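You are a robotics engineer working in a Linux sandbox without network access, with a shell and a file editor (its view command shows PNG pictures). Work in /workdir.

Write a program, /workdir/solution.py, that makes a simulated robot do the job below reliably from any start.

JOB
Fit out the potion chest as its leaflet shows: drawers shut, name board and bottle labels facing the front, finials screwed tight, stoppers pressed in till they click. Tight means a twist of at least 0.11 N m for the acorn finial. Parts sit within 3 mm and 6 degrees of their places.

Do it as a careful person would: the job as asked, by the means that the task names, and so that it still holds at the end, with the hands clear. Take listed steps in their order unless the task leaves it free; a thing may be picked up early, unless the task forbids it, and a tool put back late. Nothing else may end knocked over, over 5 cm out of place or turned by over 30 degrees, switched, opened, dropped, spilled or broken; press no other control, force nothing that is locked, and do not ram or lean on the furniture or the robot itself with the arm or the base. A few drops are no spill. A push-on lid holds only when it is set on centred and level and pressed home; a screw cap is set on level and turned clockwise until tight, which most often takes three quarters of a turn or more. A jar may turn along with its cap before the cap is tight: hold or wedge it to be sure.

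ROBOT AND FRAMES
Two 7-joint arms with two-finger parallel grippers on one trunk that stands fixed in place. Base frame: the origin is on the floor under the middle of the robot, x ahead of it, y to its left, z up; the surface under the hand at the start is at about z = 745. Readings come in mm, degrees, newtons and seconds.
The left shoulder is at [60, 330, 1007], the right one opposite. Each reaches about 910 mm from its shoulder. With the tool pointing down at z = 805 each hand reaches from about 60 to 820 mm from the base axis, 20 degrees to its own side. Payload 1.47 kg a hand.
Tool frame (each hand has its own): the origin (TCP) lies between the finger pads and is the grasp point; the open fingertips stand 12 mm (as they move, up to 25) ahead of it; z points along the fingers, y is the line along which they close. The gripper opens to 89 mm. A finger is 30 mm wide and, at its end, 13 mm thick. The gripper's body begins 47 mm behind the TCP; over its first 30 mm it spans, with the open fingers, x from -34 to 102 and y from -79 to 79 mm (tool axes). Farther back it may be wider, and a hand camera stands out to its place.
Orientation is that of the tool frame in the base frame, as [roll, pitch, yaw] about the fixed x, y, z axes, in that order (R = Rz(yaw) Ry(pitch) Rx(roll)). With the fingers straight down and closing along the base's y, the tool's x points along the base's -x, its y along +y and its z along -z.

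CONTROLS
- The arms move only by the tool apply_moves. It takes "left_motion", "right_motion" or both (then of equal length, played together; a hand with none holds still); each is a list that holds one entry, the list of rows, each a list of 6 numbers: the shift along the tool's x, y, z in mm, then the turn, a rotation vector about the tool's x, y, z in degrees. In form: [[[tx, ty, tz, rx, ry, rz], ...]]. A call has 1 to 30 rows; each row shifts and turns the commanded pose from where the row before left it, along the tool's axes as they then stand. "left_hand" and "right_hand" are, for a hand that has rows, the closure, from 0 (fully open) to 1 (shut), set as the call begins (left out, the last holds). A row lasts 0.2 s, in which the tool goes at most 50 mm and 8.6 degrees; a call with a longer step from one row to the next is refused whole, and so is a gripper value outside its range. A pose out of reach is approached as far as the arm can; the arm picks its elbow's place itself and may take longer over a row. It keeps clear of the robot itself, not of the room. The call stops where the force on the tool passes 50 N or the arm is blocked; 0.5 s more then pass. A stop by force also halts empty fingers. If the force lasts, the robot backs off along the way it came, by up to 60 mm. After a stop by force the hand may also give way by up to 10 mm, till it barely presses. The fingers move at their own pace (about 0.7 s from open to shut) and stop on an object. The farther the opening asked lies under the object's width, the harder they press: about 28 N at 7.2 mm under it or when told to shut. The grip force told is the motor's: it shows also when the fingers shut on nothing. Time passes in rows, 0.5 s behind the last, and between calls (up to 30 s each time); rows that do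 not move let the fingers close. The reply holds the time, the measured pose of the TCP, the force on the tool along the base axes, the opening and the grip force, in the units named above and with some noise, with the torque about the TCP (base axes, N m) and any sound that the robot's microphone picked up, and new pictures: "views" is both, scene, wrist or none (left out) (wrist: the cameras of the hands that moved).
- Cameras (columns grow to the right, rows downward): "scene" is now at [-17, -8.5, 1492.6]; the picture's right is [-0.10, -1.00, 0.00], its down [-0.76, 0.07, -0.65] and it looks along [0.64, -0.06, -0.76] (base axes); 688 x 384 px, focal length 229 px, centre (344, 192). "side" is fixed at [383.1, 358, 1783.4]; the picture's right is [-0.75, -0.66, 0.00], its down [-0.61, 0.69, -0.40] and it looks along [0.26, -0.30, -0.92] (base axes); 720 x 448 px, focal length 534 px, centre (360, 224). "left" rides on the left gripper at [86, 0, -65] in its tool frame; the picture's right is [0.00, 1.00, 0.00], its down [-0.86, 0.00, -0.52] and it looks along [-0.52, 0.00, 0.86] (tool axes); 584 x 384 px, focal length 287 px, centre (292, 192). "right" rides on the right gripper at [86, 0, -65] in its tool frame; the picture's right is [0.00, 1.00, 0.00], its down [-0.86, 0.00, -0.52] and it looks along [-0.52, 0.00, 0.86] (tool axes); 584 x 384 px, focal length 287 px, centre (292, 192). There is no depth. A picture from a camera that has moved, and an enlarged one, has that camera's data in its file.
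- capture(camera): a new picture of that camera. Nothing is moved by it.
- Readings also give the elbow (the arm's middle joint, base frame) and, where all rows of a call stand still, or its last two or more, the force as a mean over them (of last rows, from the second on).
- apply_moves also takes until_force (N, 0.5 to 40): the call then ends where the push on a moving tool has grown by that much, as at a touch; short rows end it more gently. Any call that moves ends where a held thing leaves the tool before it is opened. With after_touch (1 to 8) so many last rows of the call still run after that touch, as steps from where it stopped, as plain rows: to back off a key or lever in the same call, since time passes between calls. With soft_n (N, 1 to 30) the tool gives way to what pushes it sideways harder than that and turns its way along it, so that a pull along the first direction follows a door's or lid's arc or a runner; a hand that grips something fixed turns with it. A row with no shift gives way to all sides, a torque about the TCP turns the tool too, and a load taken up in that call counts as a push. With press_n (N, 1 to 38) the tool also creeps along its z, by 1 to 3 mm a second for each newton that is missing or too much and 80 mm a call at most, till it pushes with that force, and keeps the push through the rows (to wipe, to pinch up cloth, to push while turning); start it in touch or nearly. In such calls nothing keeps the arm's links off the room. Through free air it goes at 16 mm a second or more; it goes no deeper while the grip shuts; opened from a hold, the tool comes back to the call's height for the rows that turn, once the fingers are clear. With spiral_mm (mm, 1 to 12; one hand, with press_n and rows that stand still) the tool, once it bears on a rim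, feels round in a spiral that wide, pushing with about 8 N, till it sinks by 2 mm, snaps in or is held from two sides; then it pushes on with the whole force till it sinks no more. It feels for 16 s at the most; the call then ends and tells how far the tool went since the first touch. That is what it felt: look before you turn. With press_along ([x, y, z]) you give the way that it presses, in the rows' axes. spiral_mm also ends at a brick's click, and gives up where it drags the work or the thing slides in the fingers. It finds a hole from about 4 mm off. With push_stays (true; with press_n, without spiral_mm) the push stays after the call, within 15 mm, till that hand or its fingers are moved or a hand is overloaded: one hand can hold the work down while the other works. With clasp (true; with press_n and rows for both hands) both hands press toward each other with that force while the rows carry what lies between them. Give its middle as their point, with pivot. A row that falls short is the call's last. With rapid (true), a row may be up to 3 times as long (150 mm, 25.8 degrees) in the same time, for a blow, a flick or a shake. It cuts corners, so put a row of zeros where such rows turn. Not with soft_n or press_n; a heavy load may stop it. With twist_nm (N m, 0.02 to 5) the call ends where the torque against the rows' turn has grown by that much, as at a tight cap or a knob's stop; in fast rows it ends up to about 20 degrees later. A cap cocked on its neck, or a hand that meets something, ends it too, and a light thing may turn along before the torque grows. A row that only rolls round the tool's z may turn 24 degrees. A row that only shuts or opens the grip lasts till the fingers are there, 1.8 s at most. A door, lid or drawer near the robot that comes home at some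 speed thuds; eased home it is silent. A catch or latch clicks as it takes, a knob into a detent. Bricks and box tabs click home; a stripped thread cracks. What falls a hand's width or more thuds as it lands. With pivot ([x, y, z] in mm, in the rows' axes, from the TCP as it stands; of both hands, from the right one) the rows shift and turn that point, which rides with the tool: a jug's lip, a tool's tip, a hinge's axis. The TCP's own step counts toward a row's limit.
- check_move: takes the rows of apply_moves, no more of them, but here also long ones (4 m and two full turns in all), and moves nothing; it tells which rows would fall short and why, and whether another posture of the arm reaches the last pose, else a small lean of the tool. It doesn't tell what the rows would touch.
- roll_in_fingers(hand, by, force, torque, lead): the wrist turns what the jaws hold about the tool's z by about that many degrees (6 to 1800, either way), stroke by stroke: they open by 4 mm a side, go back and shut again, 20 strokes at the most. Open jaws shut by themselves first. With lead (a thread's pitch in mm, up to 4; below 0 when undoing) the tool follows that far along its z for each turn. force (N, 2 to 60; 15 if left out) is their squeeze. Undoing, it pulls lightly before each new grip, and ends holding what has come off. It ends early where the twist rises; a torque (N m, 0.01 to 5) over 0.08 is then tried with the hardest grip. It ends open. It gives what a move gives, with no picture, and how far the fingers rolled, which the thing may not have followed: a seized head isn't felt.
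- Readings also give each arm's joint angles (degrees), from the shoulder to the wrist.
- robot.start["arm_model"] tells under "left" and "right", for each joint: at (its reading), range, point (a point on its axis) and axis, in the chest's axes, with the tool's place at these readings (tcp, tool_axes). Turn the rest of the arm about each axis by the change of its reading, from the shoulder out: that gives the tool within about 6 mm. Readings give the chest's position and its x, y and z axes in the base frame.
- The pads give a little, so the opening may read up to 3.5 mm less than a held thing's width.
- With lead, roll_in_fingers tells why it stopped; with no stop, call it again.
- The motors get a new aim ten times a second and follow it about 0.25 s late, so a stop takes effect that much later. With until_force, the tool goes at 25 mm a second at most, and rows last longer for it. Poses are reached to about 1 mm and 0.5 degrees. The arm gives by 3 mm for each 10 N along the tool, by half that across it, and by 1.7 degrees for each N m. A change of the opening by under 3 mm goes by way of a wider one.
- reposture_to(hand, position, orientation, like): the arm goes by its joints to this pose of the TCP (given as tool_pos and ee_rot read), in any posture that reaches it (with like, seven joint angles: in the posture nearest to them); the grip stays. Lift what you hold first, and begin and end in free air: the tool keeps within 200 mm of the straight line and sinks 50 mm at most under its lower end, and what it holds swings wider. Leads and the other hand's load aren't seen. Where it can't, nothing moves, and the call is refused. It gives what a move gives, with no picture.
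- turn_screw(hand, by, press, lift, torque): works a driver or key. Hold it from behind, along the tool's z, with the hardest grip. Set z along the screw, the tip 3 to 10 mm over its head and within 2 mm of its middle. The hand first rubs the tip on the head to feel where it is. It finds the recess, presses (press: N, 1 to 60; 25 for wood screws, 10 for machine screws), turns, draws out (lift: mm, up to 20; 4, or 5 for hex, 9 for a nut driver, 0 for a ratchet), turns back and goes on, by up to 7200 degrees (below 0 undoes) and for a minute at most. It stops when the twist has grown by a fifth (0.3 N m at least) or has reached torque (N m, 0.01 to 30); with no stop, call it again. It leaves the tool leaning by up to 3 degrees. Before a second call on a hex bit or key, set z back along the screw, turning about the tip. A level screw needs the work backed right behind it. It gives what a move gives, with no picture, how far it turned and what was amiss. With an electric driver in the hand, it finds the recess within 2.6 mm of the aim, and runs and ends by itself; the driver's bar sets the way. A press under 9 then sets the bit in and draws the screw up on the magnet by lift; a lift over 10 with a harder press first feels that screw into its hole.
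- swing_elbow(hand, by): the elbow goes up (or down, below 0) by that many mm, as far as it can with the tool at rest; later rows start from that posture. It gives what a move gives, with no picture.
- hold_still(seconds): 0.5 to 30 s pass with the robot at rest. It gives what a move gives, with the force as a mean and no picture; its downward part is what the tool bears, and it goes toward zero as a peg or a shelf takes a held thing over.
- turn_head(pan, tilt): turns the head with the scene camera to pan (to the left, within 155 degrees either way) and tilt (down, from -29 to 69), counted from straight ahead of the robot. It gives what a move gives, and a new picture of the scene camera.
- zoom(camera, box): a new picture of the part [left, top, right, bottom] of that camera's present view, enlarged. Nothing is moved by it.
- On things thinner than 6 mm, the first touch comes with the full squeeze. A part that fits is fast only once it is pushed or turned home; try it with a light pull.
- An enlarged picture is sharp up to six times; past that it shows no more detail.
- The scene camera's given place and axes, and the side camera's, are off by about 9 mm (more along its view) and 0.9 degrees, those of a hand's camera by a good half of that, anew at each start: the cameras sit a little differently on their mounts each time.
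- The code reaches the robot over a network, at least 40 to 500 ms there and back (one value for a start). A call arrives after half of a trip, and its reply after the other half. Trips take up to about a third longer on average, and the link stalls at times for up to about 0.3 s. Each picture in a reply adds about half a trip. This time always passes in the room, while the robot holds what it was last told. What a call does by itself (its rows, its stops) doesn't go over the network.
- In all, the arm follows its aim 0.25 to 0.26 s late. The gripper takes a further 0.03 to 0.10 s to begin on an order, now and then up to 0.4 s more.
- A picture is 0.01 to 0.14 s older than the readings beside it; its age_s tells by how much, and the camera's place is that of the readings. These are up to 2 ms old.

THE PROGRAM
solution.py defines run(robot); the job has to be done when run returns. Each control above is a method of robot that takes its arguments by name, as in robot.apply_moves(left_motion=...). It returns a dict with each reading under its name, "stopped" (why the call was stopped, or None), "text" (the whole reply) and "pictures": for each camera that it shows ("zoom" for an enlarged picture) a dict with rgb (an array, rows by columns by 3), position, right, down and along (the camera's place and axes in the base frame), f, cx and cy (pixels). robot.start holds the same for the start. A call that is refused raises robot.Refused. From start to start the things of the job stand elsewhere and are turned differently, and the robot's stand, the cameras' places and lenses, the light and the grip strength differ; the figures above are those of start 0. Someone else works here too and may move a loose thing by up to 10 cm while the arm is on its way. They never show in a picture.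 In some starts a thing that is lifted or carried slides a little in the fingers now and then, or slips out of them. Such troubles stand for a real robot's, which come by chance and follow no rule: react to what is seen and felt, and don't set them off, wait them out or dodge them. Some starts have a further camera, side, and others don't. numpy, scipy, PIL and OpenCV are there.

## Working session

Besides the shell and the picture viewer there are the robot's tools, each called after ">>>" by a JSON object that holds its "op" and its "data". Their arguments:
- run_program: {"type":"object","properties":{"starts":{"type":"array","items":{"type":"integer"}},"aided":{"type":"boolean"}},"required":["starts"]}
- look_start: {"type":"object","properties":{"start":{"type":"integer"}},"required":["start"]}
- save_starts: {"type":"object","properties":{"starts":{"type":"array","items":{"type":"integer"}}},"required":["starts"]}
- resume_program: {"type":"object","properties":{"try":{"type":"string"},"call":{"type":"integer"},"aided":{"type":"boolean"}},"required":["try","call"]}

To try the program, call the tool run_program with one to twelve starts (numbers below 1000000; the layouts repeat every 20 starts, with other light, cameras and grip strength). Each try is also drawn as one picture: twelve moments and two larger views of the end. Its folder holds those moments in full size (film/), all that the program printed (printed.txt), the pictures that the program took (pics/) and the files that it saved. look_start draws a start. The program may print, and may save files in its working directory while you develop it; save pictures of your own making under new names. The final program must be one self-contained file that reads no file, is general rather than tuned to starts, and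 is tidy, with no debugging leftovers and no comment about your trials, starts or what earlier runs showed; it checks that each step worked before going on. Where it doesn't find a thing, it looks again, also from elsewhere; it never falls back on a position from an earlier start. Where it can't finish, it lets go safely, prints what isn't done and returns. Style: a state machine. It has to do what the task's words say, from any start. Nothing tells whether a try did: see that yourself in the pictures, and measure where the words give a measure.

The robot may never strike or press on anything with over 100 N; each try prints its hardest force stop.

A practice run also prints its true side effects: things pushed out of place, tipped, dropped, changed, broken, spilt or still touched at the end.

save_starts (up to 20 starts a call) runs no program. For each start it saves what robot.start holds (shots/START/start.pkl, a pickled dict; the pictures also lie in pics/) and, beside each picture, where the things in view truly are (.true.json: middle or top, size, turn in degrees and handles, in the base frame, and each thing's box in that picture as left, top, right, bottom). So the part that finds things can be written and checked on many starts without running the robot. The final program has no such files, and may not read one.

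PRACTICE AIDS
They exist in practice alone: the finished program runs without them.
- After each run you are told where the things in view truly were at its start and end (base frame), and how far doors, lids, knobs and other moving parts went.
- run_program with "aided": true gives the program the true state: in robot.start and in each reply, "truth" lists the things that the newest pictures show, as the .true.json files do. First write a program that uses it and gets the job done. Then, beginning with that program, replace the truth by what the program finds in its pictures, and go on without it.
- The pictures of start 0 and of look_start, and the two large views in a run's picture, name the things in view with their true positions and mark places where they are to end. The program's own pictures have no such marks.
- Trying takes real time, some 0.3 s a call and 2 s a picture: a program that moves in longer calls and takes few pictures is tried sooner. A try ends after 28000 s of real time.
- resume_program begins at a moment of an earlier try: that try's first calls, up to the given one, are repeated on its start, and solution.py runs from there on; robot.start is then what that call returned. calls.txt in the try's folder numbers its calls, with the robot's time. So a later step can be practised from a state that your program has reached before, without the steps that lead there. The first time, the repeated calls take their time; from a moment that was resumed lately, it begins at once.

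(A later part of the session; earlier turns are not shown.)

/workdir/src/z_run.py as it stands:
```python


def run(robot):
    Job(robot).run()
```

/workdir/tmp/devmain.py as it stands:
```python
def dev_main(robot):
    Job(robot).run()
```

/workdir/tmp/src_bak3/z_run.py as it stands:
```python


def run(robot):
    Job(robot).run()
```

```bash
cd /workdir; ls; cat build.sh; wc -l src/*.py; ls tmp | head -100; df -h . | tail -1
```

```text
__pycache__
build.sh
pics
runs
shots
solution.py
src
start0
tmp
#!/bin/bash
# build.sh final | dev [main file]
cd /workdir
cat src/[a-y]_*.py > solution.py
if [ "$1" != final ]; then cat tmp/dev.py ${2:-tmp/devmain.py} >> solution.py; else cat src/z_run.py >> solution.py; fi
python -m py_compile solution.py && wc -l solution.py
   198 src/a_head.py
    82 src/b_colours.py
   120 src/c_models.py
   249 src/d_vision.py
   197 src/e_hand.py
   127 src/f_parts.py
   206 src/g_scene.py
    94 src/h_paths.py
   246 src/i_plans.py
   547 src/j_job.py
     4 src/z_run.py
  2070 total
a.txt
arm.py
b.txt
ba.py
ba2.py
base.py
dev.py
devmain.py
ed.py
exp.py
expmain.py
eyes.pkl
f.sh
fitchest.py
fitcol.py
fitparts.py
holds.py
lay.py
lib.py
m.png
m2.png
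mock.py
mont.py
old_pix.pkl
pfit.py
pix_a.pkl
pix_b.pkl
prof
r_cf0.png
r_cf1.png
r_ck0.png
r_cp0.png
r_cp2.png
r_cp3.png
r_ct0.png
r_dr1.png
r_fi0.png
r_leafz0.png
r_leafz1.png
r_leafz2.png
r_leafz3.png
r_nb0.png
r_nb1.png
rect.py
replay.py
resmain.py
resume.py
scene0.png
scene1.png
sec.sh
sfm.py
side0.png
side1.png
src_bak1
src_bak2
src_bak3
t1.py
t10.py
t11.py
t12.py
t13.py
t14.py
t15.py
t16.py
t17.py
t18.py
t19.py
t2.py
t20.py
t3.py
t4.py
t5.py
t6.py
t7.py
t7b.py
t8.py
t9.py
tplan.py
tr.sh
v1.py
v2.py
v3.py
v4.py
v5.py
v6.py
v7.py
/dev/vda        252G  2.4G   79G   3% /
```

```bash
cd /workdir; cat src/a_head.py; cat src/b_colours.py | cut -c1-200
```

```text
"""Fits out the potion chest as its leaflet shows.

The order is the leaflet's: drawers, name board, finials, bottles, stoppers.
Things are found by fitting models of them to the hand cameras' pictures, and
a state machine (class Job) takes each part from where it lies to its place.

Lengths are in mm, angles in degrees, forces in N.  A pose is a 4 x 4 matrix.
The chest's axes are x to the right, y to the back and z up, seen from its
front; every part has the same axes when it sits in its place.
"""
from dataclasses import dataclass, field
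from enum import Enum, auto
from functools import cached_property, lru_cache
from itertools import chain, product

import cv2
import numpy as np
from scipy.spatial import ConvexHull
from scipy.spatial.distance import cdist
from scipy.spatial.transform import Rotation


# ------------------------------------------------------------------ geometry

UP = np.array([0.0, 0.0, 1.0])


def pose(place=(0, 0, 0), turn=(0, 0, 0)):
    """The pose with this origin and this rotation vector."""
    matrix = np.eye(4)
    matrix[:3, :3] = cv2.Rodrigues(np.radians(np.array(turn, float)))[0]
    matrix[:3, 3] = place
    return matrix


def upright(place, yaw=0.0):
    return pose(place, (0, 0, yaw))


def lying(place, yaw=0.0):
    """The pose of a thing that has fallen on its back."""
    return upright(place, yaw) @ pose(turn=(-90, 0, 0))


def spun(matrix, angle):
    """The pose turned about its own z."""
    return matrix @ upright((0, 0, 0), angle)


def framed(place, axes):
    """The pose with this origin and these x, y and z axes."""
    matrix = pose(place)
    matrix[:3, :3] = Rotation.from_matrix(np.transpose(axes)).as_matrix()
    return matrix


def inverse(matrix):
    return np.linalg.inv(matrix)


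def apply(matrix, points):
    return np.asarray(points, float) @ matrix[:3, :3].T + matrix[:3, 3]


def rotation_of(matrix):
    return np.degrees(cv2.Rodrigues(np.array(matrix[:3, :3]))[0].ravel())


def yaw_of(matrix):
    return np.degrees(np.arctan2(matrix[1, 0], matrix[0, 0]))


def tilt_of(matrix):
    """The angle between a pose's z and its parent's."""
    return np.degrees(np.arccos(np.clip(matrix[2, 2], -1, 1)))


def wrap(angle):
    return (angle + 180) % 360 - 180


def best_of(entries):
    """The entry whose first item, its score, is the highest."""
    return max(entries, key=lambda entry: entry[0])


def length(vector):
    return float(np.linalg.norm(vector))


def unit(vectors):
    return vectors / np.maximum(np.linalg.norm(vectors, axis=-1, keepdims=True), 1e-9)


def nudged(matrix, shift, turn=(0, 0, 0)):
    """The pose shifted, and turned about its own origin, in its parent's axes."""
    result = pose(turn=turn) @ matrix
    result[:3, 3] = matrix[:3, 3] + shift
    return result


def raised(matrix, height):
    return nudged(matrix, height * UP)


def difference(first, last):
    """The shift and the turn, in the parent's axes, that take one pose to another."""
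    return last[:3, 3] - first[:3, 3], rotation_of(last @ inverse(first))


def between(first, last, step, turn):
    """Poses from after the first to the last, at most a step and a turn apart."""
    shift, angle = difference(first, last)
    count = max(1, int(np.ceil(max(length(shift) / step, length(angle) / turn))))
    return [nudged(first, shift * i / count, angle * i / count) for i in range(1, count + 1)]


def box(x0, x1, y0, y1, z0, z1):
    return np.array(list(product((x0, x1), (y0, y1), (z0, z1))), float)


def oval(half_x, half_y, corners=32):
    angles = np.arange(corners) * 2 * np.pi / corners
    return np.c_[half_x * np.cos(angles), half_y * np.sin(angles)]


def rounded_square(half, radius):
    arc = radius * oval(1, 1, 12)[:4] + half - radius
    return np.vstack([arc * signs for signs in product((1, -1), repeat=2)])


def loft(outline, *levels):
    """An outline repeated at each (scale, height)."""
    return np.vstack([np.c_[outline * scale, np.full(len(outline), z)] for scale, z in levels])


def lathe(*levels):
    """A round body through each (radius, height)."""
    return loft(oval(1, 1), *levels)


class Shape:
    """A thing's model: convex pieces, each given as (colour, corner points)."""

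    def __init__(self, pieces, spacing=1.5):
        self.colours = [COLOUR_INDEX[colour] for colour, _ in pieces]
        self.corners = np.vstack([points for _, points in pieces])
        self.low, self.high = self.corners.min(0), self.corners.max(0)
        self.middle = (self.low + self.high) / 2
        self.radius = np.linalg.norm(self.corners - self.middle, axis=1).max()
        self.hulls = [ConvexHull(points) for _, points in pieces]
        self.planes = [np.unique(np.round(hull.equations, 5), axis=0) for hull in self.hulls]
        self.balls = [(hull.points.mean(0), np.linalg.norm(hull.points - hull.points.mean(0), axis=1).max())
                      for hull in self.hulls]
        self.spacing = spacing

    @cached_property
    def edges(self):
        """Rows of a point on an edge, the edge's direction and the normals of its two faces."""
        rows = []
        for hull in self.hulls:
            normals = hull.equations[:, :3]
            for face, neighbours in enumerate(hull.neighbors):
                for opposite, other in enumerate(neighbours):
                    if other > face and normals[face] @ normals[other] < 0.9999:
                        start, end = hull.points[np.delete(hull.simplices[face], opposite)]
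                        count = round(length(end - start) / self.spacing)
                        rows += [(start + (end - start) * (i + 0.5) / count, unit(end - start),
                                  normals[face], normals[other]) for i in range(count)]
        return np.array(rows)

    @cached_property
    def cloud(self):
        """Points all over the surface, for checking clearances."""
        points, gap = [], 2 * self.spacing
        for hull in self.hulls:
            for triangle in hull.points[hull.simplices]:
                count = int(np.linalg.norm(triangle - np.roll(triangle, 1, 0), axis=1).max() / gap) + 1
                i, j = np.triu_indices(count + 1)
                points.append(np.c_[i, j - i, count - j] / count @ triangle)
        points = np.vstack(points)
        return points[np.unique(np.floor(points / gap), axis=0, return_index=True)[1]]

    def cast(self, where, origin, rays):
        """For unit rays from an origin: the distance, colour and normal of what each hits first."""
        origin, rays = apply(inverse(where), origin), rays @ where[:3, :3]
        depth, colour, normal = np.full(len(rays), np.inf), np.full(len(rays), -1), np.zeros((len(rays), 3))
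        for planes, (centre, radius), paint in zip(self.planes, self.balls, self.colours):
            towards = centre - origin
            near = np.flatnonzero(towards @ towards - (rays @ towards) ** 2 < radius ** 2)
            slope = rays[near] @ planes[:, :3].T + 1e-12
            crossing = -(planes[:, :3] @ origin + planes[:, 3]) / slope
            entries = np.where(slope < 0, crossing, -np.inf)
            entry = entries.max(1, initial=0.0)
            hit = (entry < np.where(slope > 0, crossing, np.inf).min(1)) & (entry < depth[near])
            depth[near[hit]], colour[near[hit]] = entry[hit], paint
            normal[near[hit]] = planes[entries[hit].argmax(1), :3]
        return depth, colour, normal


# ------------------------------------------------------------------- colours

# Each material's shades, as hue, saturation and log brightness, each followed by its
# spread, in a picture that is balanced so that the project board shows as BOARD_RGB.
BOARD_RGB = np.array([190.0, 158.0, 104.0])
COLOURS = {
    "board": [(38, 1.5, 0.44, 0.03, 0.05, 0.14), (38, 1.5, 0.46, 0.03, -0.03, 0.14),
              (37, 1.5, 0.47, 0.03, -0.23, 0.23)],
    "grey": [(55, 4.4, 0.09, 0.03, -0.13, 0.14), (48, 1.5, 0.10, 0.03, -0.14, 0.14)],
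    "black": [(52, 6.4, 0.23, 0.05, -1.29, 0.24), (44, 1.5, 0.38, 0.06, -1.53, 0.14),
              (40, 1.5, 0.24, 0.04, -1.64, 0.35)],
    "wood": [(32, 1.5, 0.55, 0.06, -0.35, 0.15), (34, 1.5, 0.44, 0.05, -0.53, 0.18),
             (34, 1.5, 0.52, 0.03, -0.64, 0.14), (32, 1.5, 0.58, 0.08, -0.76, 0.25)],
    "green": [(80, 1.5, 0.37, 0.03, -0.82, 0.14), (73, 4.7, 0.41, 0.03, -1.12, 0.16),
              (76, 4.5, 0.46, 0.04, -1.70, 0.52)],
    "cream": [(43, 1.9, 0.32, 0.03, 0.04, 0.18), (39, 1.7, 0.37, 0.03, -0.27, 0.17),
              (38, 1.5, 0.45, 0.04, -0.67, 0.33)],
    "pink": [(3, 2.0, 0.39, 0.03, -0.10, 0.27), (11, 3.6, 0.53, 0.03, -0.61, 0.15),
             (9, 3.8, 0.58, 0.03, -0.98, 0.23)],
    "blue": [(213, 1.5, 0.35, 0.05, -0.39, 0.25), (216, 1.5, 0.37, 0.10, -1.39, 0.44),
             (214, 1.5, 0.18, 0.06, -1.43, 0.32), (276, 68.8, 0.10, 0.03, -1.55, 0.28)],
    "gold": [(40, 1.5, 0.78, 0.05, -0.04, 0.25), (37, 1.5, 0.88, 0.04, -0.41, 0.15)],
    "purple": [(292, 5.7, 0.36, 0.07, -0.69, 0.21), (350, 13.5, 0.30, 0.03, -0.87, 0.25),
               (313, 12.5, 0.33, 0.06, -0.88, 0.23), (16, 7.5, 0.38, 0.04, -0.92, 0.31)],
    "teal": [(166, 2.8, 0.51, 0.07, -0.57, 0.22), (154, 6.3, 0.39, 0.05, -0.74, 0.25),
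             (113, 21.3, 0.27, 0.03, -0.91, 0.20), (68, 15.6, 0.34, 0.04, -0.95, 0.27)],
    "orange": [(25, 2.0, 0.74, 0.08, -0.21, 0.26), (25, 1.5, 0.79, 0.03, -0.44, 0.23)],
    "red": [(7, 4.0, 0.59, 0.10, -0.28, 0.23), (3, 2.4, 0.66, 0.06, -0.37, 0.22),
            (12, 3.7, 0.69, 0.03, -0.62, 0.16), (20, 4.2, 0.63, 0.04, -0.63, 0.23)],
    "cork": [(25, 1.5, 0.47, 0.06, -0.55, 0.14), (25, 1.5, 0.54, 0.05, -0.77, 0.15),
             (26, 1.5, 0.64, 0.04, -1.10, 0.22)],
}
COLOUR_INDEX = {name: index for index, name in enumerate(COLOURS)}
COLOUR_STEP = 3
COLOUR_LEVELS = 256 // COLOUR_STEP + 1


def hue_saturation_brightness(rgb):
    hsv = cv2.cvtColor(np.float32(rgb).reshape(1, -1, 3), cv2.COLOR_RGB2HSV)[0]
    return hsv[:, 0], hsv[:, 1], np.log((hsv[:, 2] + 1) / BOARD_RGB[0])


@lru_cache(maxsize=None)
def colour_table():
    """For each cell of the RGB cube, the probability of each material."""
    cells = (np.indices((COLOUR_LEVELS,) * 3).reshape(3, -1).T + 0.5) * COLOUR_STEP
    hue, saturation, brightness = hue_saturation_brightness(cells)
    grain = np.float32(1.5 / cells.max(1))
    table = np.zeros((len(cells), len(COLOURS)), np.float32)
    for column, shades in zip(table.T, COLOURS.values()):
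        for mean_h, spread_h, mean_s, spread_s, mean_b, spread_b in shades:
            spread_h = np.minimum(np.hypot(spread_h, 50 * grain / (saturation + 0.02)), 130)
            spread_s = np.hypot(spread_s, grain)
            distance = ((wrap(hue - mean_h) / spread_h) ** 2 + ((saturation - mean_s) / spread_s) ** 2
                        + ((brightness - mean_b) / spread_b) ** 2)
            column += (1 + distance / 8) ** -5.5 / (spread_h * spread_s * spread_b * len(shades))
    return table / (table.sum(1, keepdims=True) + 1e-4)


def unburnt(image):
    """A picture with its burnt-out channels made up as for a warm colour like the board's."""
    red, green, blue = image.transpose(2, 0, 1)
    green = np.where((green > 250) & (blue < 248), np.maximum(green, 1.33 * blue), green)
    red = np.where((red > 250) & (blue < 248), np.maximum(red, 1.18 * green), red)
    return np.dstack([red, green, blue])


def balance(pixels):
    """The gains that give the project board, the largest bright tan area, its nominal colour."""
    hue, saturation, brightness = hue_saturation_brightness(pixels)
    tan = (hue > 22) & (hue < 62) & (saturation > 0.28) & (saturation < 0.68)
    if tan.sum() < 200:
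        return np.ones(3)
    logs = np.log(pixels[tan] + 1)
    mode = np.median(logs[brightness[tan] >= np.percentile(brightness[tan], 70)], axis=0)
    for _ in range(5):
        gaps = logs - mode
        near = (np.ptp(gaps, axis=1) < 0.1) & (np.abs(gaps.mean(1)) < 0.2)
        mode = logs[near].mean(0) if near.any() else mode
    return BOARD_RGB / np.exp(mode)
```

```bash
cd /workdir; cat src/c_models.py src/d_vision.py
```

```text
# ------------------------------------------------------------------- the kit

BOARD_HALF = np.array([310.0, 170.0])
BOARD_THICKNESS, RACK_FLOOR = 9.0, 2.5
BAY_FLOOR, BAY_FRONT, BAY_BACK, BAY_PITCH = 16.4, -45.0, 42.5, 66.25
CHEST_TOP, SOCKET_FLOOR, SOCKET_Y = 76.9, 64.0, -13.15
POST_X, POST_Y, POST_TOP, SLOT_FLOOR = 95.5, 39.0, 189.5, 148.4
STUD_X, STUD_TOP = 97.5, 201.0
DRAWER_HALF = np.array([27.85, 42.8])
KNOB_LENGTH, KNOB_HEIGHT = 15.3, 12.5
BOTTLE_HEIGHT, PLUG_LENGTH = 70.0, 9.3
FINGER_HALF = 15.0

# For each bottle: its outline, its label's half width and its socket's x.
BOTTLES = {
    "purple": (rounded_square(13.43, 2.6), 10.45, -75.0),
    "teal": (oval(15.46, 15.46, 48), 10.45, -25.0),
    "orange": (oval(17.13, 17.13, 6), 7.65, 25.0),
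    "red": (oval(17.9, 12.2, 48), 10.4, 75.0),
}


def chest_shape():
    ceiling = 55.2
    pieces = [("green", box(-108, 108, -47.1, 50.9, 64.1, CHEST_TOP)),
              ("wood", box(-106, 106, BAY_FRONT, 49.4, ceiling, 64.1)),
              ("green", box(-106, 106, BAY_BACK, 49.4, BAY_FLOOR, ceiling)),
              ("green", box(-106, 106, BAY_FRONT, 49.4, 9.4, BAY_FLOOR)),
              ("green", np.vstack([box(-110.3, 110.3, -48.6, 50.9, 0, 6.8), box(-108.8, 108.8, -47.2, 49.9, 0, 9.4)]))]
    for side in (-1, 1):
        pieces += [("green", points * (side, 1, 1)) for points in (
            box(28.65, 37.6, BAY_FRONT, BAY_BACK, BAY_FLOOR, ceiling), box(94.9, 106, BAY_FRONT, BAY_BACK, BAY_FLOOR, ceiling),
            box(85, 106, 30, 47.9, CHEST_TOP, SLOT_FLOOR), box(90, 106, 30, 47.9, SLOT_FLOOR, POST_TOP),
            box(85, 90, 30, 36, SLOT_FLOOR, POST_TOP), box(85, 90, 41.9, 47.9, SLOT_FLOOR, POST_TOP))]
        pieces.append(("gold", lathe((2.9, POST_TOP), (2.9, STUD_TOP - 1), (2, STUD_TOP)) + (side * STUD_X, POST_Y, 0)))
    for outline, _, x in BOTTLES.values():
        mouth = outline + 0.95 * unit(outline)
        pieces.append(("wood", loft(mouth, (1, CHEST_TOP - 0.1), (1, CHEST_TOP + 0.02)) + (x, SOCKET_Y, 0)))
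    return Shape(pieces, spacing=3.0)


def drawer_shape(colour):
    x, y = DRAWER_HALF
    pieces = [(colour, box(-x, x, -y, 5.6 - y, 0, 38)),
              (colour, np.vstack([box(-x, x, y - 7, y - 4, 0, 38), box(1.5 - x, x - 1.5, y - 7, y, 1.5, 36.5)])),
              (colour, box(-x, 3.8 - x, 5.6 - y, y - 7, 0, 38)), (colour, box(x - 3.8, x, 5.6 - y, y - 7, 0, 38)),
              (colour, box(3.8 - x, x - 3.8, 5.6 - y, y - 7, 0, 1)),
              ("wood", box(3.8 - x, x - 3.8, 5.6 - y, y - 7, 1, 3.5))]
    on_front = pose((0, -y, KNOB_HEIGHT), (90, 0, 0))
    pieces += [("gold", apply(on_front, lathe((3.3, 0), (3.3, 10)))),
               ("gold", apply(on_front, lathe((7.2, 10), (7.2, 14), (5.1, KNOB_LENGTH))))]
    return Shape(pieces, spacing=2.0)


def name_board_shape():
    arch = loft(oval(69.7, 17.8, 40)[:21] + (0, 40), (1, -2.4), (1, 2.4))[:, [0, 2, 1]]
    return Shape([("black", box(-89, 89, -2.4, 2.4, 0, 40)), ("black", arch),
                  ("cream", box(-70.1, 70.1, -2.5, -2.3, 6, 37.5))], spacing=2.0)


def bottle_shape(colour):
    outline, half, _ = BOTTLES[colour]
    front = outline[outline[:, 1] < -0.5 * outline[:, 1].max()]
    front = front[np.argsort(front[:, 0])]
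    across = np.linspace(-half, half, 7)
    label = np.c_[across, np.interp(across, *front.T)]
    label = np.vstack([label - (0, 0.15), label[[0, -1]] + (0, 0.3)])
    return Shape([(colour, loft(outline, (1, 0), (1, 47.1), (0.8, 50))), (colour, lathe((11.25, 50), (8.1, 57.7))),
                  (colour, lathe((8.1, 57.7), (9.8, BOTTLE_HEIGHT))), ("cream", loft(label, (1, 20.4), (1, 43.6))),
                  ("black", lathe((6.9, BOTTLE_HEIGHT - 0.1), (6.9, BOTTLE_HEIGHT + 0.02)))])


def finial_shape():
    return Shape([("gold", lathe((10.4, 0), (13, 4), (13, 13.5))),
                  ("gold", lathe((12.2, 13.5), (11.9, 21), (8.5, 28.1), (3.6, 31.7), (1.8, 33)))])


def stopper_shape():
    return Shape([("cork", lathe((9.6, PLUG_LENGTH), (10.45, 10.2), (10.4, 13), (9.9, 22.1), (8, 25.1), (3.2, 26.6))),
                  ("wood", lathe((4.6, 0), (5.85, 1.8), (5.85, PLUG_LENGTH)))])


def board_shape():
    x, y = BOARD_HALF
    return Shape([("board", box(-x, x, -y, y, -BOARD_THICKNESS, 0))], spacing=6.0)


def fixture_shapes():
    """In the project board's axes: the stoppers' rack, the name board's stand and the room that the leaflet takes."""
    rack = Shape([("wood", box(30, 250, -152, -118, 0, 12))], spacing=2.0)
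    stand = Shape([("wood", box(-210, -90, 120, 132, 0, 12)), ("wood", box(-210, -90, 138, 150, 0, 12))], spacing=2.0)
    leaflet = Shape([("grey", np.vstack([box(-480, 40, 200, 420, -9, 0), box(-480, 40, 290, 330, 0, 260)]))], spacing=6.0)
    return rack, stand, leaflet


def fingertip_reach(opening):
    """How far the fingertips stand ahead of the TCP; the finger links swing on an arc."""
    return np.sqrt(55 ** 2 - (opening / 2 - 9) ** 2) - 30.04


def gripper_boxes(opening):
    """The gripper as boxes (x0, x1, y0, y1, z0, z1) in the tool's axes, the fingers first."""
    inner, tip = opening / 2, fingertip_reach(opening)
    one_side = [(-FINGER_HALF, FINGER_HALF, inner, inner + 13, tip - 32, tip), (-18, 18, inner, inner + 22, tip - 50, tip - 32),
                (-20, 20, inner, inner + 35, tip - 70, tip - 50)]
    boxes = [(x0, x1, *sorted((side * y0, side * y1)), z0, z1)
             for x0, x1, y0, y1, z0, z1 in one_side for side in (1, -1)]
    body = [(-30, 30, -52, 52, -84, -47), (-40, 40, -54, 54, -155, -84), (-50, 50, -50, 50, -310, -155)]
    knuckles, plug = (-9, 9, -89, 89, -94, -44), (-57, -30, -20, 20, -124, -81)
    camera = [(66, 112, -21, 21, -104, -56), (34, 100, -12, 12, -135, -88)]
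    return np.array(boxes + body + [knuckles, plug] + camera, float)


@lru_cache(maxsize=None)
def finger_shape(opening):
    """The fingers as the hand's own camera sees them."""
    grown = gripper_boxes(opening)[:6] + (-1, 1, -0.3, 0.3, -1, 1)
    return Shape([("black", box(*limits)) for limits in grown])


# -------------------------------------------------------------------- vision

@dataclass(eq=False)
class Eye:
    """What is learnt about a camera: how it sits off its nominal mount, its lens and its colour balance."""
    mount: np.ndarray = field(default_factory=pose)
    lens: float = 1.0
    gain: np.ndarray = None


@dataclass(eq=False)
class Body:
    """A modelled thing and where it is believed to be."""
    shape: Shape
    where: np.ndarray = None

    @property
    def middle(self):
        return apply(self.where, self.shape.middle)


def camera_of(picture):
    return framed(picture["position"], [picture[axis] for axis in ("right", "down", "along")])


class View:
    """One picture, with its camera's nominal pose and the bodies (the hand's fingers) that hide part of it."""

    def __init__(self, picture, nominal, eye, blinds):
        self.nominal, self.eye, self.blinds = nominal, eye, blinds
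        self.focal, self.centre = picture["f"], np.array([picture["cx"], picture["cy"]])
        self.size = np.array(picture["rgb"].shape[1::-1])
        smooth = cv2.GaussianBlur(np.float32(picture["rgb"]), (0, 0), 0.7)
        colours = unburnt(smooth)
        if eye.gain is None:
            eye.gain = balance(colours[::2, ::2].reshape(-1, 3))
        self.image, colours = smooth * np.float32(eye.gain), colours * eye.gain
        cells = colours * np.minimum(1, 255 / (colours.max(2, keepdims=True) + 1e-3)) // COLOUR_STEP
        self.cells = np.int32(cells) @ np.int32([COLOUR_LEVELS ** 2, COLOUR_LEVELS, 1])

    @property
    def camera(self):
        return self.nominal @ self.eye.mount

    def project(self, points):
        local = apply(inverse(self.camera), points)
        return self.centre + self.focal * self.eye.lens * local[..., :2] / np.maximum(local[..., 2:], 1)

    def rays(self, pixels):
        flat = (pixels - self.centre) / (self.focal * self.eye.lens)
        return unit(np.concatenate([flat, np.ones_like(flat[..., :1])], -1)) @ self.camera[:3, :3].T

    def on_level(self, rays, height):
        """Where rays from the camera meet the level plane at this height."""
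        origin = self.camera[:3, 3]
        return origin + rays * (height - origin[2]) / np.minimum(rays[..., 2:], -1e-3)

    def scale(self, point):
        """Pixels for each mm at a point."""
        return self.focal / max(apply(inverse(self.camera), point)[2], 30)

    def shows(self, pixels, margin=2):
        return ((pixels > margin) & (pixels < self.size - margin)).all(-1)

    def takes_in(self, shape, where):
        """Whether some of a shape at a pose is within the picture."""
        return self.shows(self.project(apply(where, shape.cloud[::5]))).mean() > 0.05

    def cells_at(self, pixels):
        spots = np.clip(pixels, 0, self.size - 1).astype(int)
        return self.cells[spots[..., 1], spots[..., 0]]

    def hidden_behind(self, rays, others):
        """How far each ray gets before it meets a finger or one of the other bodies."""
        depth, origin = np.full(len(rays), np.inf), self.camera[:3, 3]
        for body in self.blinds + list(others):
            towards = body.middle - origin
            if (towards @ towards - (rays @ towards) ** 2 < body.shape.radius ** 2).any():
                depth = np.minimum(depth, body.shape.cast(body.where, origin, rays)[0])
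        return depth


GROUND = [COLOUR_INDEX[name] for name in ("board", "grey")]
KNOB_STRESS = 8     # a drawer's knob is small, but it alone tells its front from its back


def compare(shape, poses, view, others=(), reach=0.0):
    """Slides the shape's image at each pose over the picture, by up to reach.

    Gives for each pose: how well its colours agree (-1 to 1), the share of it
    that is in sight, and the level shift (x, y, z) at which they agree best.
    """
    middle = np.mean([apply(where, shape.middle) for where in poses], axis=0)
    cell = shape.radius / 20
    inner, slide = 27, int(reach / cell)
    origin, count = view.camera[:3, 3], np.arange(-inner - slide, inner + slide + 1)
    right = unit(np.cross(view.camera[:3, 1], middle - origin))
    screen = middle + cell * np.stack(np.meshgrid(count, count), -1) @ [right, np.cross(unit(middle - origin), right)]
    grid, rays = view.project(screen), unit(screen - origin)
    blocked = view.hidden_behind(rays.reshape(-1, 3), others).reshape(len(count), -1)
    in_sight = np.float32(view.shows(grid, 0) & (blocked > length(middle - origin)))
    chances = colour_table()[view.cells_at(grid)]
    own = sorted(set(shape.colours))
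    against = 0.3 + 0.7 * chances[..., sorted(set(own + GROUND))].sum(-1)
    stress = {colour: KNOB_STRESS if colour == COLOUR_INDEX["gold"] != shape.colours[0] else 1 for colour in own}
    evidence = {colour: stress[colour] * (2 * chances[..., colour] - against) * in_sight for colour in own}
    spill = -chances[..., shape.colours[0]] * in_sight
    core = rays[slide:len(count) - slide, slide:len(count) - slide].reshape(-1, 3)
    results = []
    for where in poses:
        drawn = shape.cast(where, origin, core)[1].reshape(2 * inner + 1, -1)
        mask = np.float32(drawn >= 0)
        layers = [(evidence[colour], np.float32(drawn == colour)) for colour in own]
        layers.append((spill, cv2.dilate(mask, np.ones((7, 7))) - mask))
        total = sum(cv2.matchTemplate(layer, stencil, cv2.TM_CCORR) for layer, stencil in layers)
        row, column = np.unravel_index(total.argmax(), total.shape)
        seen = (in_sight[row:row + len(mask), column:column + len(mask)] * mask).sum()
        shift = view.on_level(rays[row + inner, column + inner], middle[2]) - middle if slide else np.zeros(3)
        results.append((total[row, column] / max(seen, 0.3 * mask.sum(), 1), seen / max(mask.sum(), 1), *shift))
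    return results


def match_edges(body, view, others, reach):
    """Seeks each of the body's visible edge points in the picture, up to reach pixels across the edge.

    Gives the points (in the body's axes), the directions of search, the pixels found and their weights.
    """
    origin = view.camera[:3, 3]
    points, along, first, second = body.shape.edges.transpose(1, 0, 2)
    towards = unit(apply(inverse(body.where), origin) - points)
    facing = np.array([(first * towards).sum(1), (second * towards).sum(1)])
    sharp = (first * second).sum(1) < 0.9
    keep = (facing.prod(0) < 0) | (sharp & (facing.max(0) > 0.05))
    keep &= view.shows(view.project(apply(body.where, points)), 4)
    points, along = points[keep], along[keep]
    world = apply(body.where, points)
    pixels = view.project(world)
    tangent = unit(view.project(apply(body.where, points + 0.05 * along)) - pixels)
    across = tangent @ [[0, 1], [-1, 0]]

    # An edge shows where the model differs on its two sides and nothing stands in front.
    distance = np.linalg.norm(world - origin, axis=1)
    sides = [body.shape.cast(body.where, origin, view.rays(pixels + side * 0.6 * across)) for side in (-1, 1)]
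    (depth_a, colour_a, normal_a), (depth_b, colour_b, normal_b) = sides
    slack = 1.0 + 4 / view.scale(body.middle)
    nearest, farthest = np.minimum(depth_a, depth_b), np.maximum(depth_a, depth_b)
    keep = (farthest > distance - slack) & (nearest < distance + 4 * slack)
    keep &= (colour_a != colour_b) | ((normal_a * normal_b).sum(1) < 0.9) | (farthest > nearest + 2 * slack)
    keep &= view.hidden_behind(view.rays(pixels), others) > distance - 0.5
    points, pixels, tangent, across = points[keep], pixels[keep], tangent[keep], across[keep]
    colour_a, colour_b = colour_a[keep, None], colour_b[keep, None]
    if not len(points):
        return points, across, pixels, np.zeros(0)

    offsets = np.arange(-np.ceil(reach) - 3, np.ceil(reach) + 3.1, 0.5)
    line = pixels[:, None] + offsets[None, :, None] * across[:, None]
    profile = np.mean([cv2.remap(view.image, np.float32(line + shift * tangent[:, None] - 0.5), None, cv2.INTER_LINEAR,
                                 borderMode=cv2.BORDER_REPLICATE) for shift in (-1.2, 0, 1.2)], axis=0)
    contrast = np.linalg.norm(profile[:, 2:] - profile[:, :-2], axis=2)[:, 4:-4]
    cells = view.cells_at(line)

    def belongs(colour, other):
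        chance = colour_table()[cells, np.where(colour < 0, other, colour)]
        return np.where(colour < 0, 1 - chance, chance)

    before, after = belongs(colour_a, colour_b), belongs(colour_b, colour_a)
    agreement = (before[:, :-12] + before[:, 3:-9]) * (after[:, 12:] + after[:, 9:-3]) / 4
    offsets, left, peak, right = offsets[6:-6], contrast[:, :-2], contrast[:, 1:-1], contrast[:, 2:]
    strength = np.sqrt(np.minimum(peak / 25, 1))
    merit = strength * (peak >= left) * (peak >= right) * (peak > 2) * (0.2 + agreement)
    best = np.arange(len(points)), (merit * np.exp(-(offsets / reach) ** 2)).argmax(1)
    found = offsets[best[1]] + 0.25 * (left - right)[best] / np.minimum((left - 2 * peak + right)[best], -1e-6)
    return points, across, pixels + np.clip(found, -reach, reach)[:, None] * across, merit[best]


RESTING = (20, 20, 0.03, 0.02, 0.02, 20)


def refine(bodies, views, others=(), slack=RESTING, axes=np.eye(4), reach=4.0, passes=4, eye=None):
    """Moves the bodies, and with eye also that camera's calibration, till their edges lie on the pictures'.

    slack tells how far each may shift along and turn about the given axes, and reach how far
    off (mm) they may be.  Gives for each body the share of its edge points that were found in place.
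    """
    frame = axes[:3, :3]
    spread = np.r_[np.tile(slack, len(bodies)), (5, 5, 5, 1, 1, 1, 0.3) if eye else np.full(7, 1e-6)]
    moved = np.zeros(len(spread))
    for share in np.linspace(1, 0, passes) ** 1.5:
        rows, gaps, weights, widths, owners = [], [], [], [], []
        for (index, body), view in product(enumerate(bodies), views):
            search = np.clip(share * reach * view.scale(body.middle), 2, 30)
            rest = [other for other in (*bodies, *others) if other is not body]
            points, across, found, weight = match_edges(body, view, rest, search)
            world = apply(body.where, points)
            local = apply(inverse(view.camera), world)
            flat = (across * local[:, :2]).sum(1) / local[:, 2]
            slope = view.focal * np.c_[across, -flat] / local[:, 2:]
            push = slope @ view.camera[:3, :3].T
            row = np.zeros((len(points), len(spread)))
            row[:, 6 * index:6 * index + 6] = np.c_[push @ frame, np.radians(np.cross(world - body.middle, push) @ frame)]
            row[:, -7:] = np.c_[-slope, -np.radians(np.cross(local, slope)), view.focal * flat / 100]
            rows.append(row)
            gaps.append(((view.project(world) - found) * across).sum(1))
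            weights.append(weight)
            widths.append(np.full(len(points), search / 4))
            owners.append(np.full(len(points), index))
        rows, gaps, weights, widths, owners = map(np.concatenate, (rows, gaps, weights, widths, owners))
        step = np.zeros(len(spread))
        for loosen in (4, 2, 1.5, 1, 1, 1):
            trust = 0.3 * weights / (1 + ((gaps + rows @ step) / (loosen * widths)) ** 2)
            step = -np.linalg.solve(rows.T @ (rows * trust[:, None]) + np.diag(spread ** -2.0),
                                    rows.T @ (trust * gaps) + moved / spread ** 2)
        moved += step
        for body, change in zip(bodies, step[:-7].reshape(-1, 2, 3) @ frame.T):
            middle = body.middle
            body.where = pose(middle + change[0], change[1]) @ pose(-middle) @ body.where
        if eye:
            eye.mount = eye.mount @ pose(step[-7:-4], step[-4:-1])
            eye.lens *= 1 + step[-1] / 100
    in_place = (np.abs(gaps + rows @ step) < 0.9) & (weights > 0.05)
    return [in_place[owners == index].sum() / max((owners == index).sum(), 20) for index in range(len(bodies))]


def patches(shape, view, height, others):
    """The areas of the shape's main colour that no other body explains: each one's size and its middle on a level."""
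    mask = np.uint8(colour_table()[view.cells, shape.colours[0]] > 0.5)
    mask = cv2.morphologyEx(mask, cv2.MORPH_OPEN, np.ones((2, 2)))
    alike = [body for body in others if shape.colours[0] in body.shape.colours]
    mask[rows, columns] = np.isinf(view.hidden_behind(view.rays(np.c_[columns, rows] + 0.5), alike))
    _, _, stats, middles = cv2.connectedComponentsWithStats(cv2.morphologyEx(mask, cv2.MORPH_CLOSE, np.ones((5, 5))))
    points = view.on_level(view.rays(middles[1:]), height)
    sizes = [area / (shape.radius * view.scale(point)) ** 2 for area, point in zip(stats[1:, cv2.CC_STAT_AREA], points)]
    return [(size, point) for size, point in zip(sizes, points) if 0.08 < size < 10]


def judge(shape, poses, views, others, reach):
    """The best of the poses by the colours in all the views: its agreement, its share in sight and the pose, shifted."""
    middle = apply(poses[0], shape.middle)
    views = [view for view in views if view.takes_in(shape, poses[0])]
    if not views:
        return 0.0, 0.0, poses[0]
    results = np.array([compare(shape, poses, view, others, reach) for view in views])
    weights = results[..., 1].mean(1) * [view.scale(middle) for view in views] + 1e-6
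    means = np.average(results, axis=0, weights=weights)
    best = means[:, 0].argmax()
    return means[best, 0], results[:, best, 1].max(), nudged(poses[best], means[best, 2:])
```

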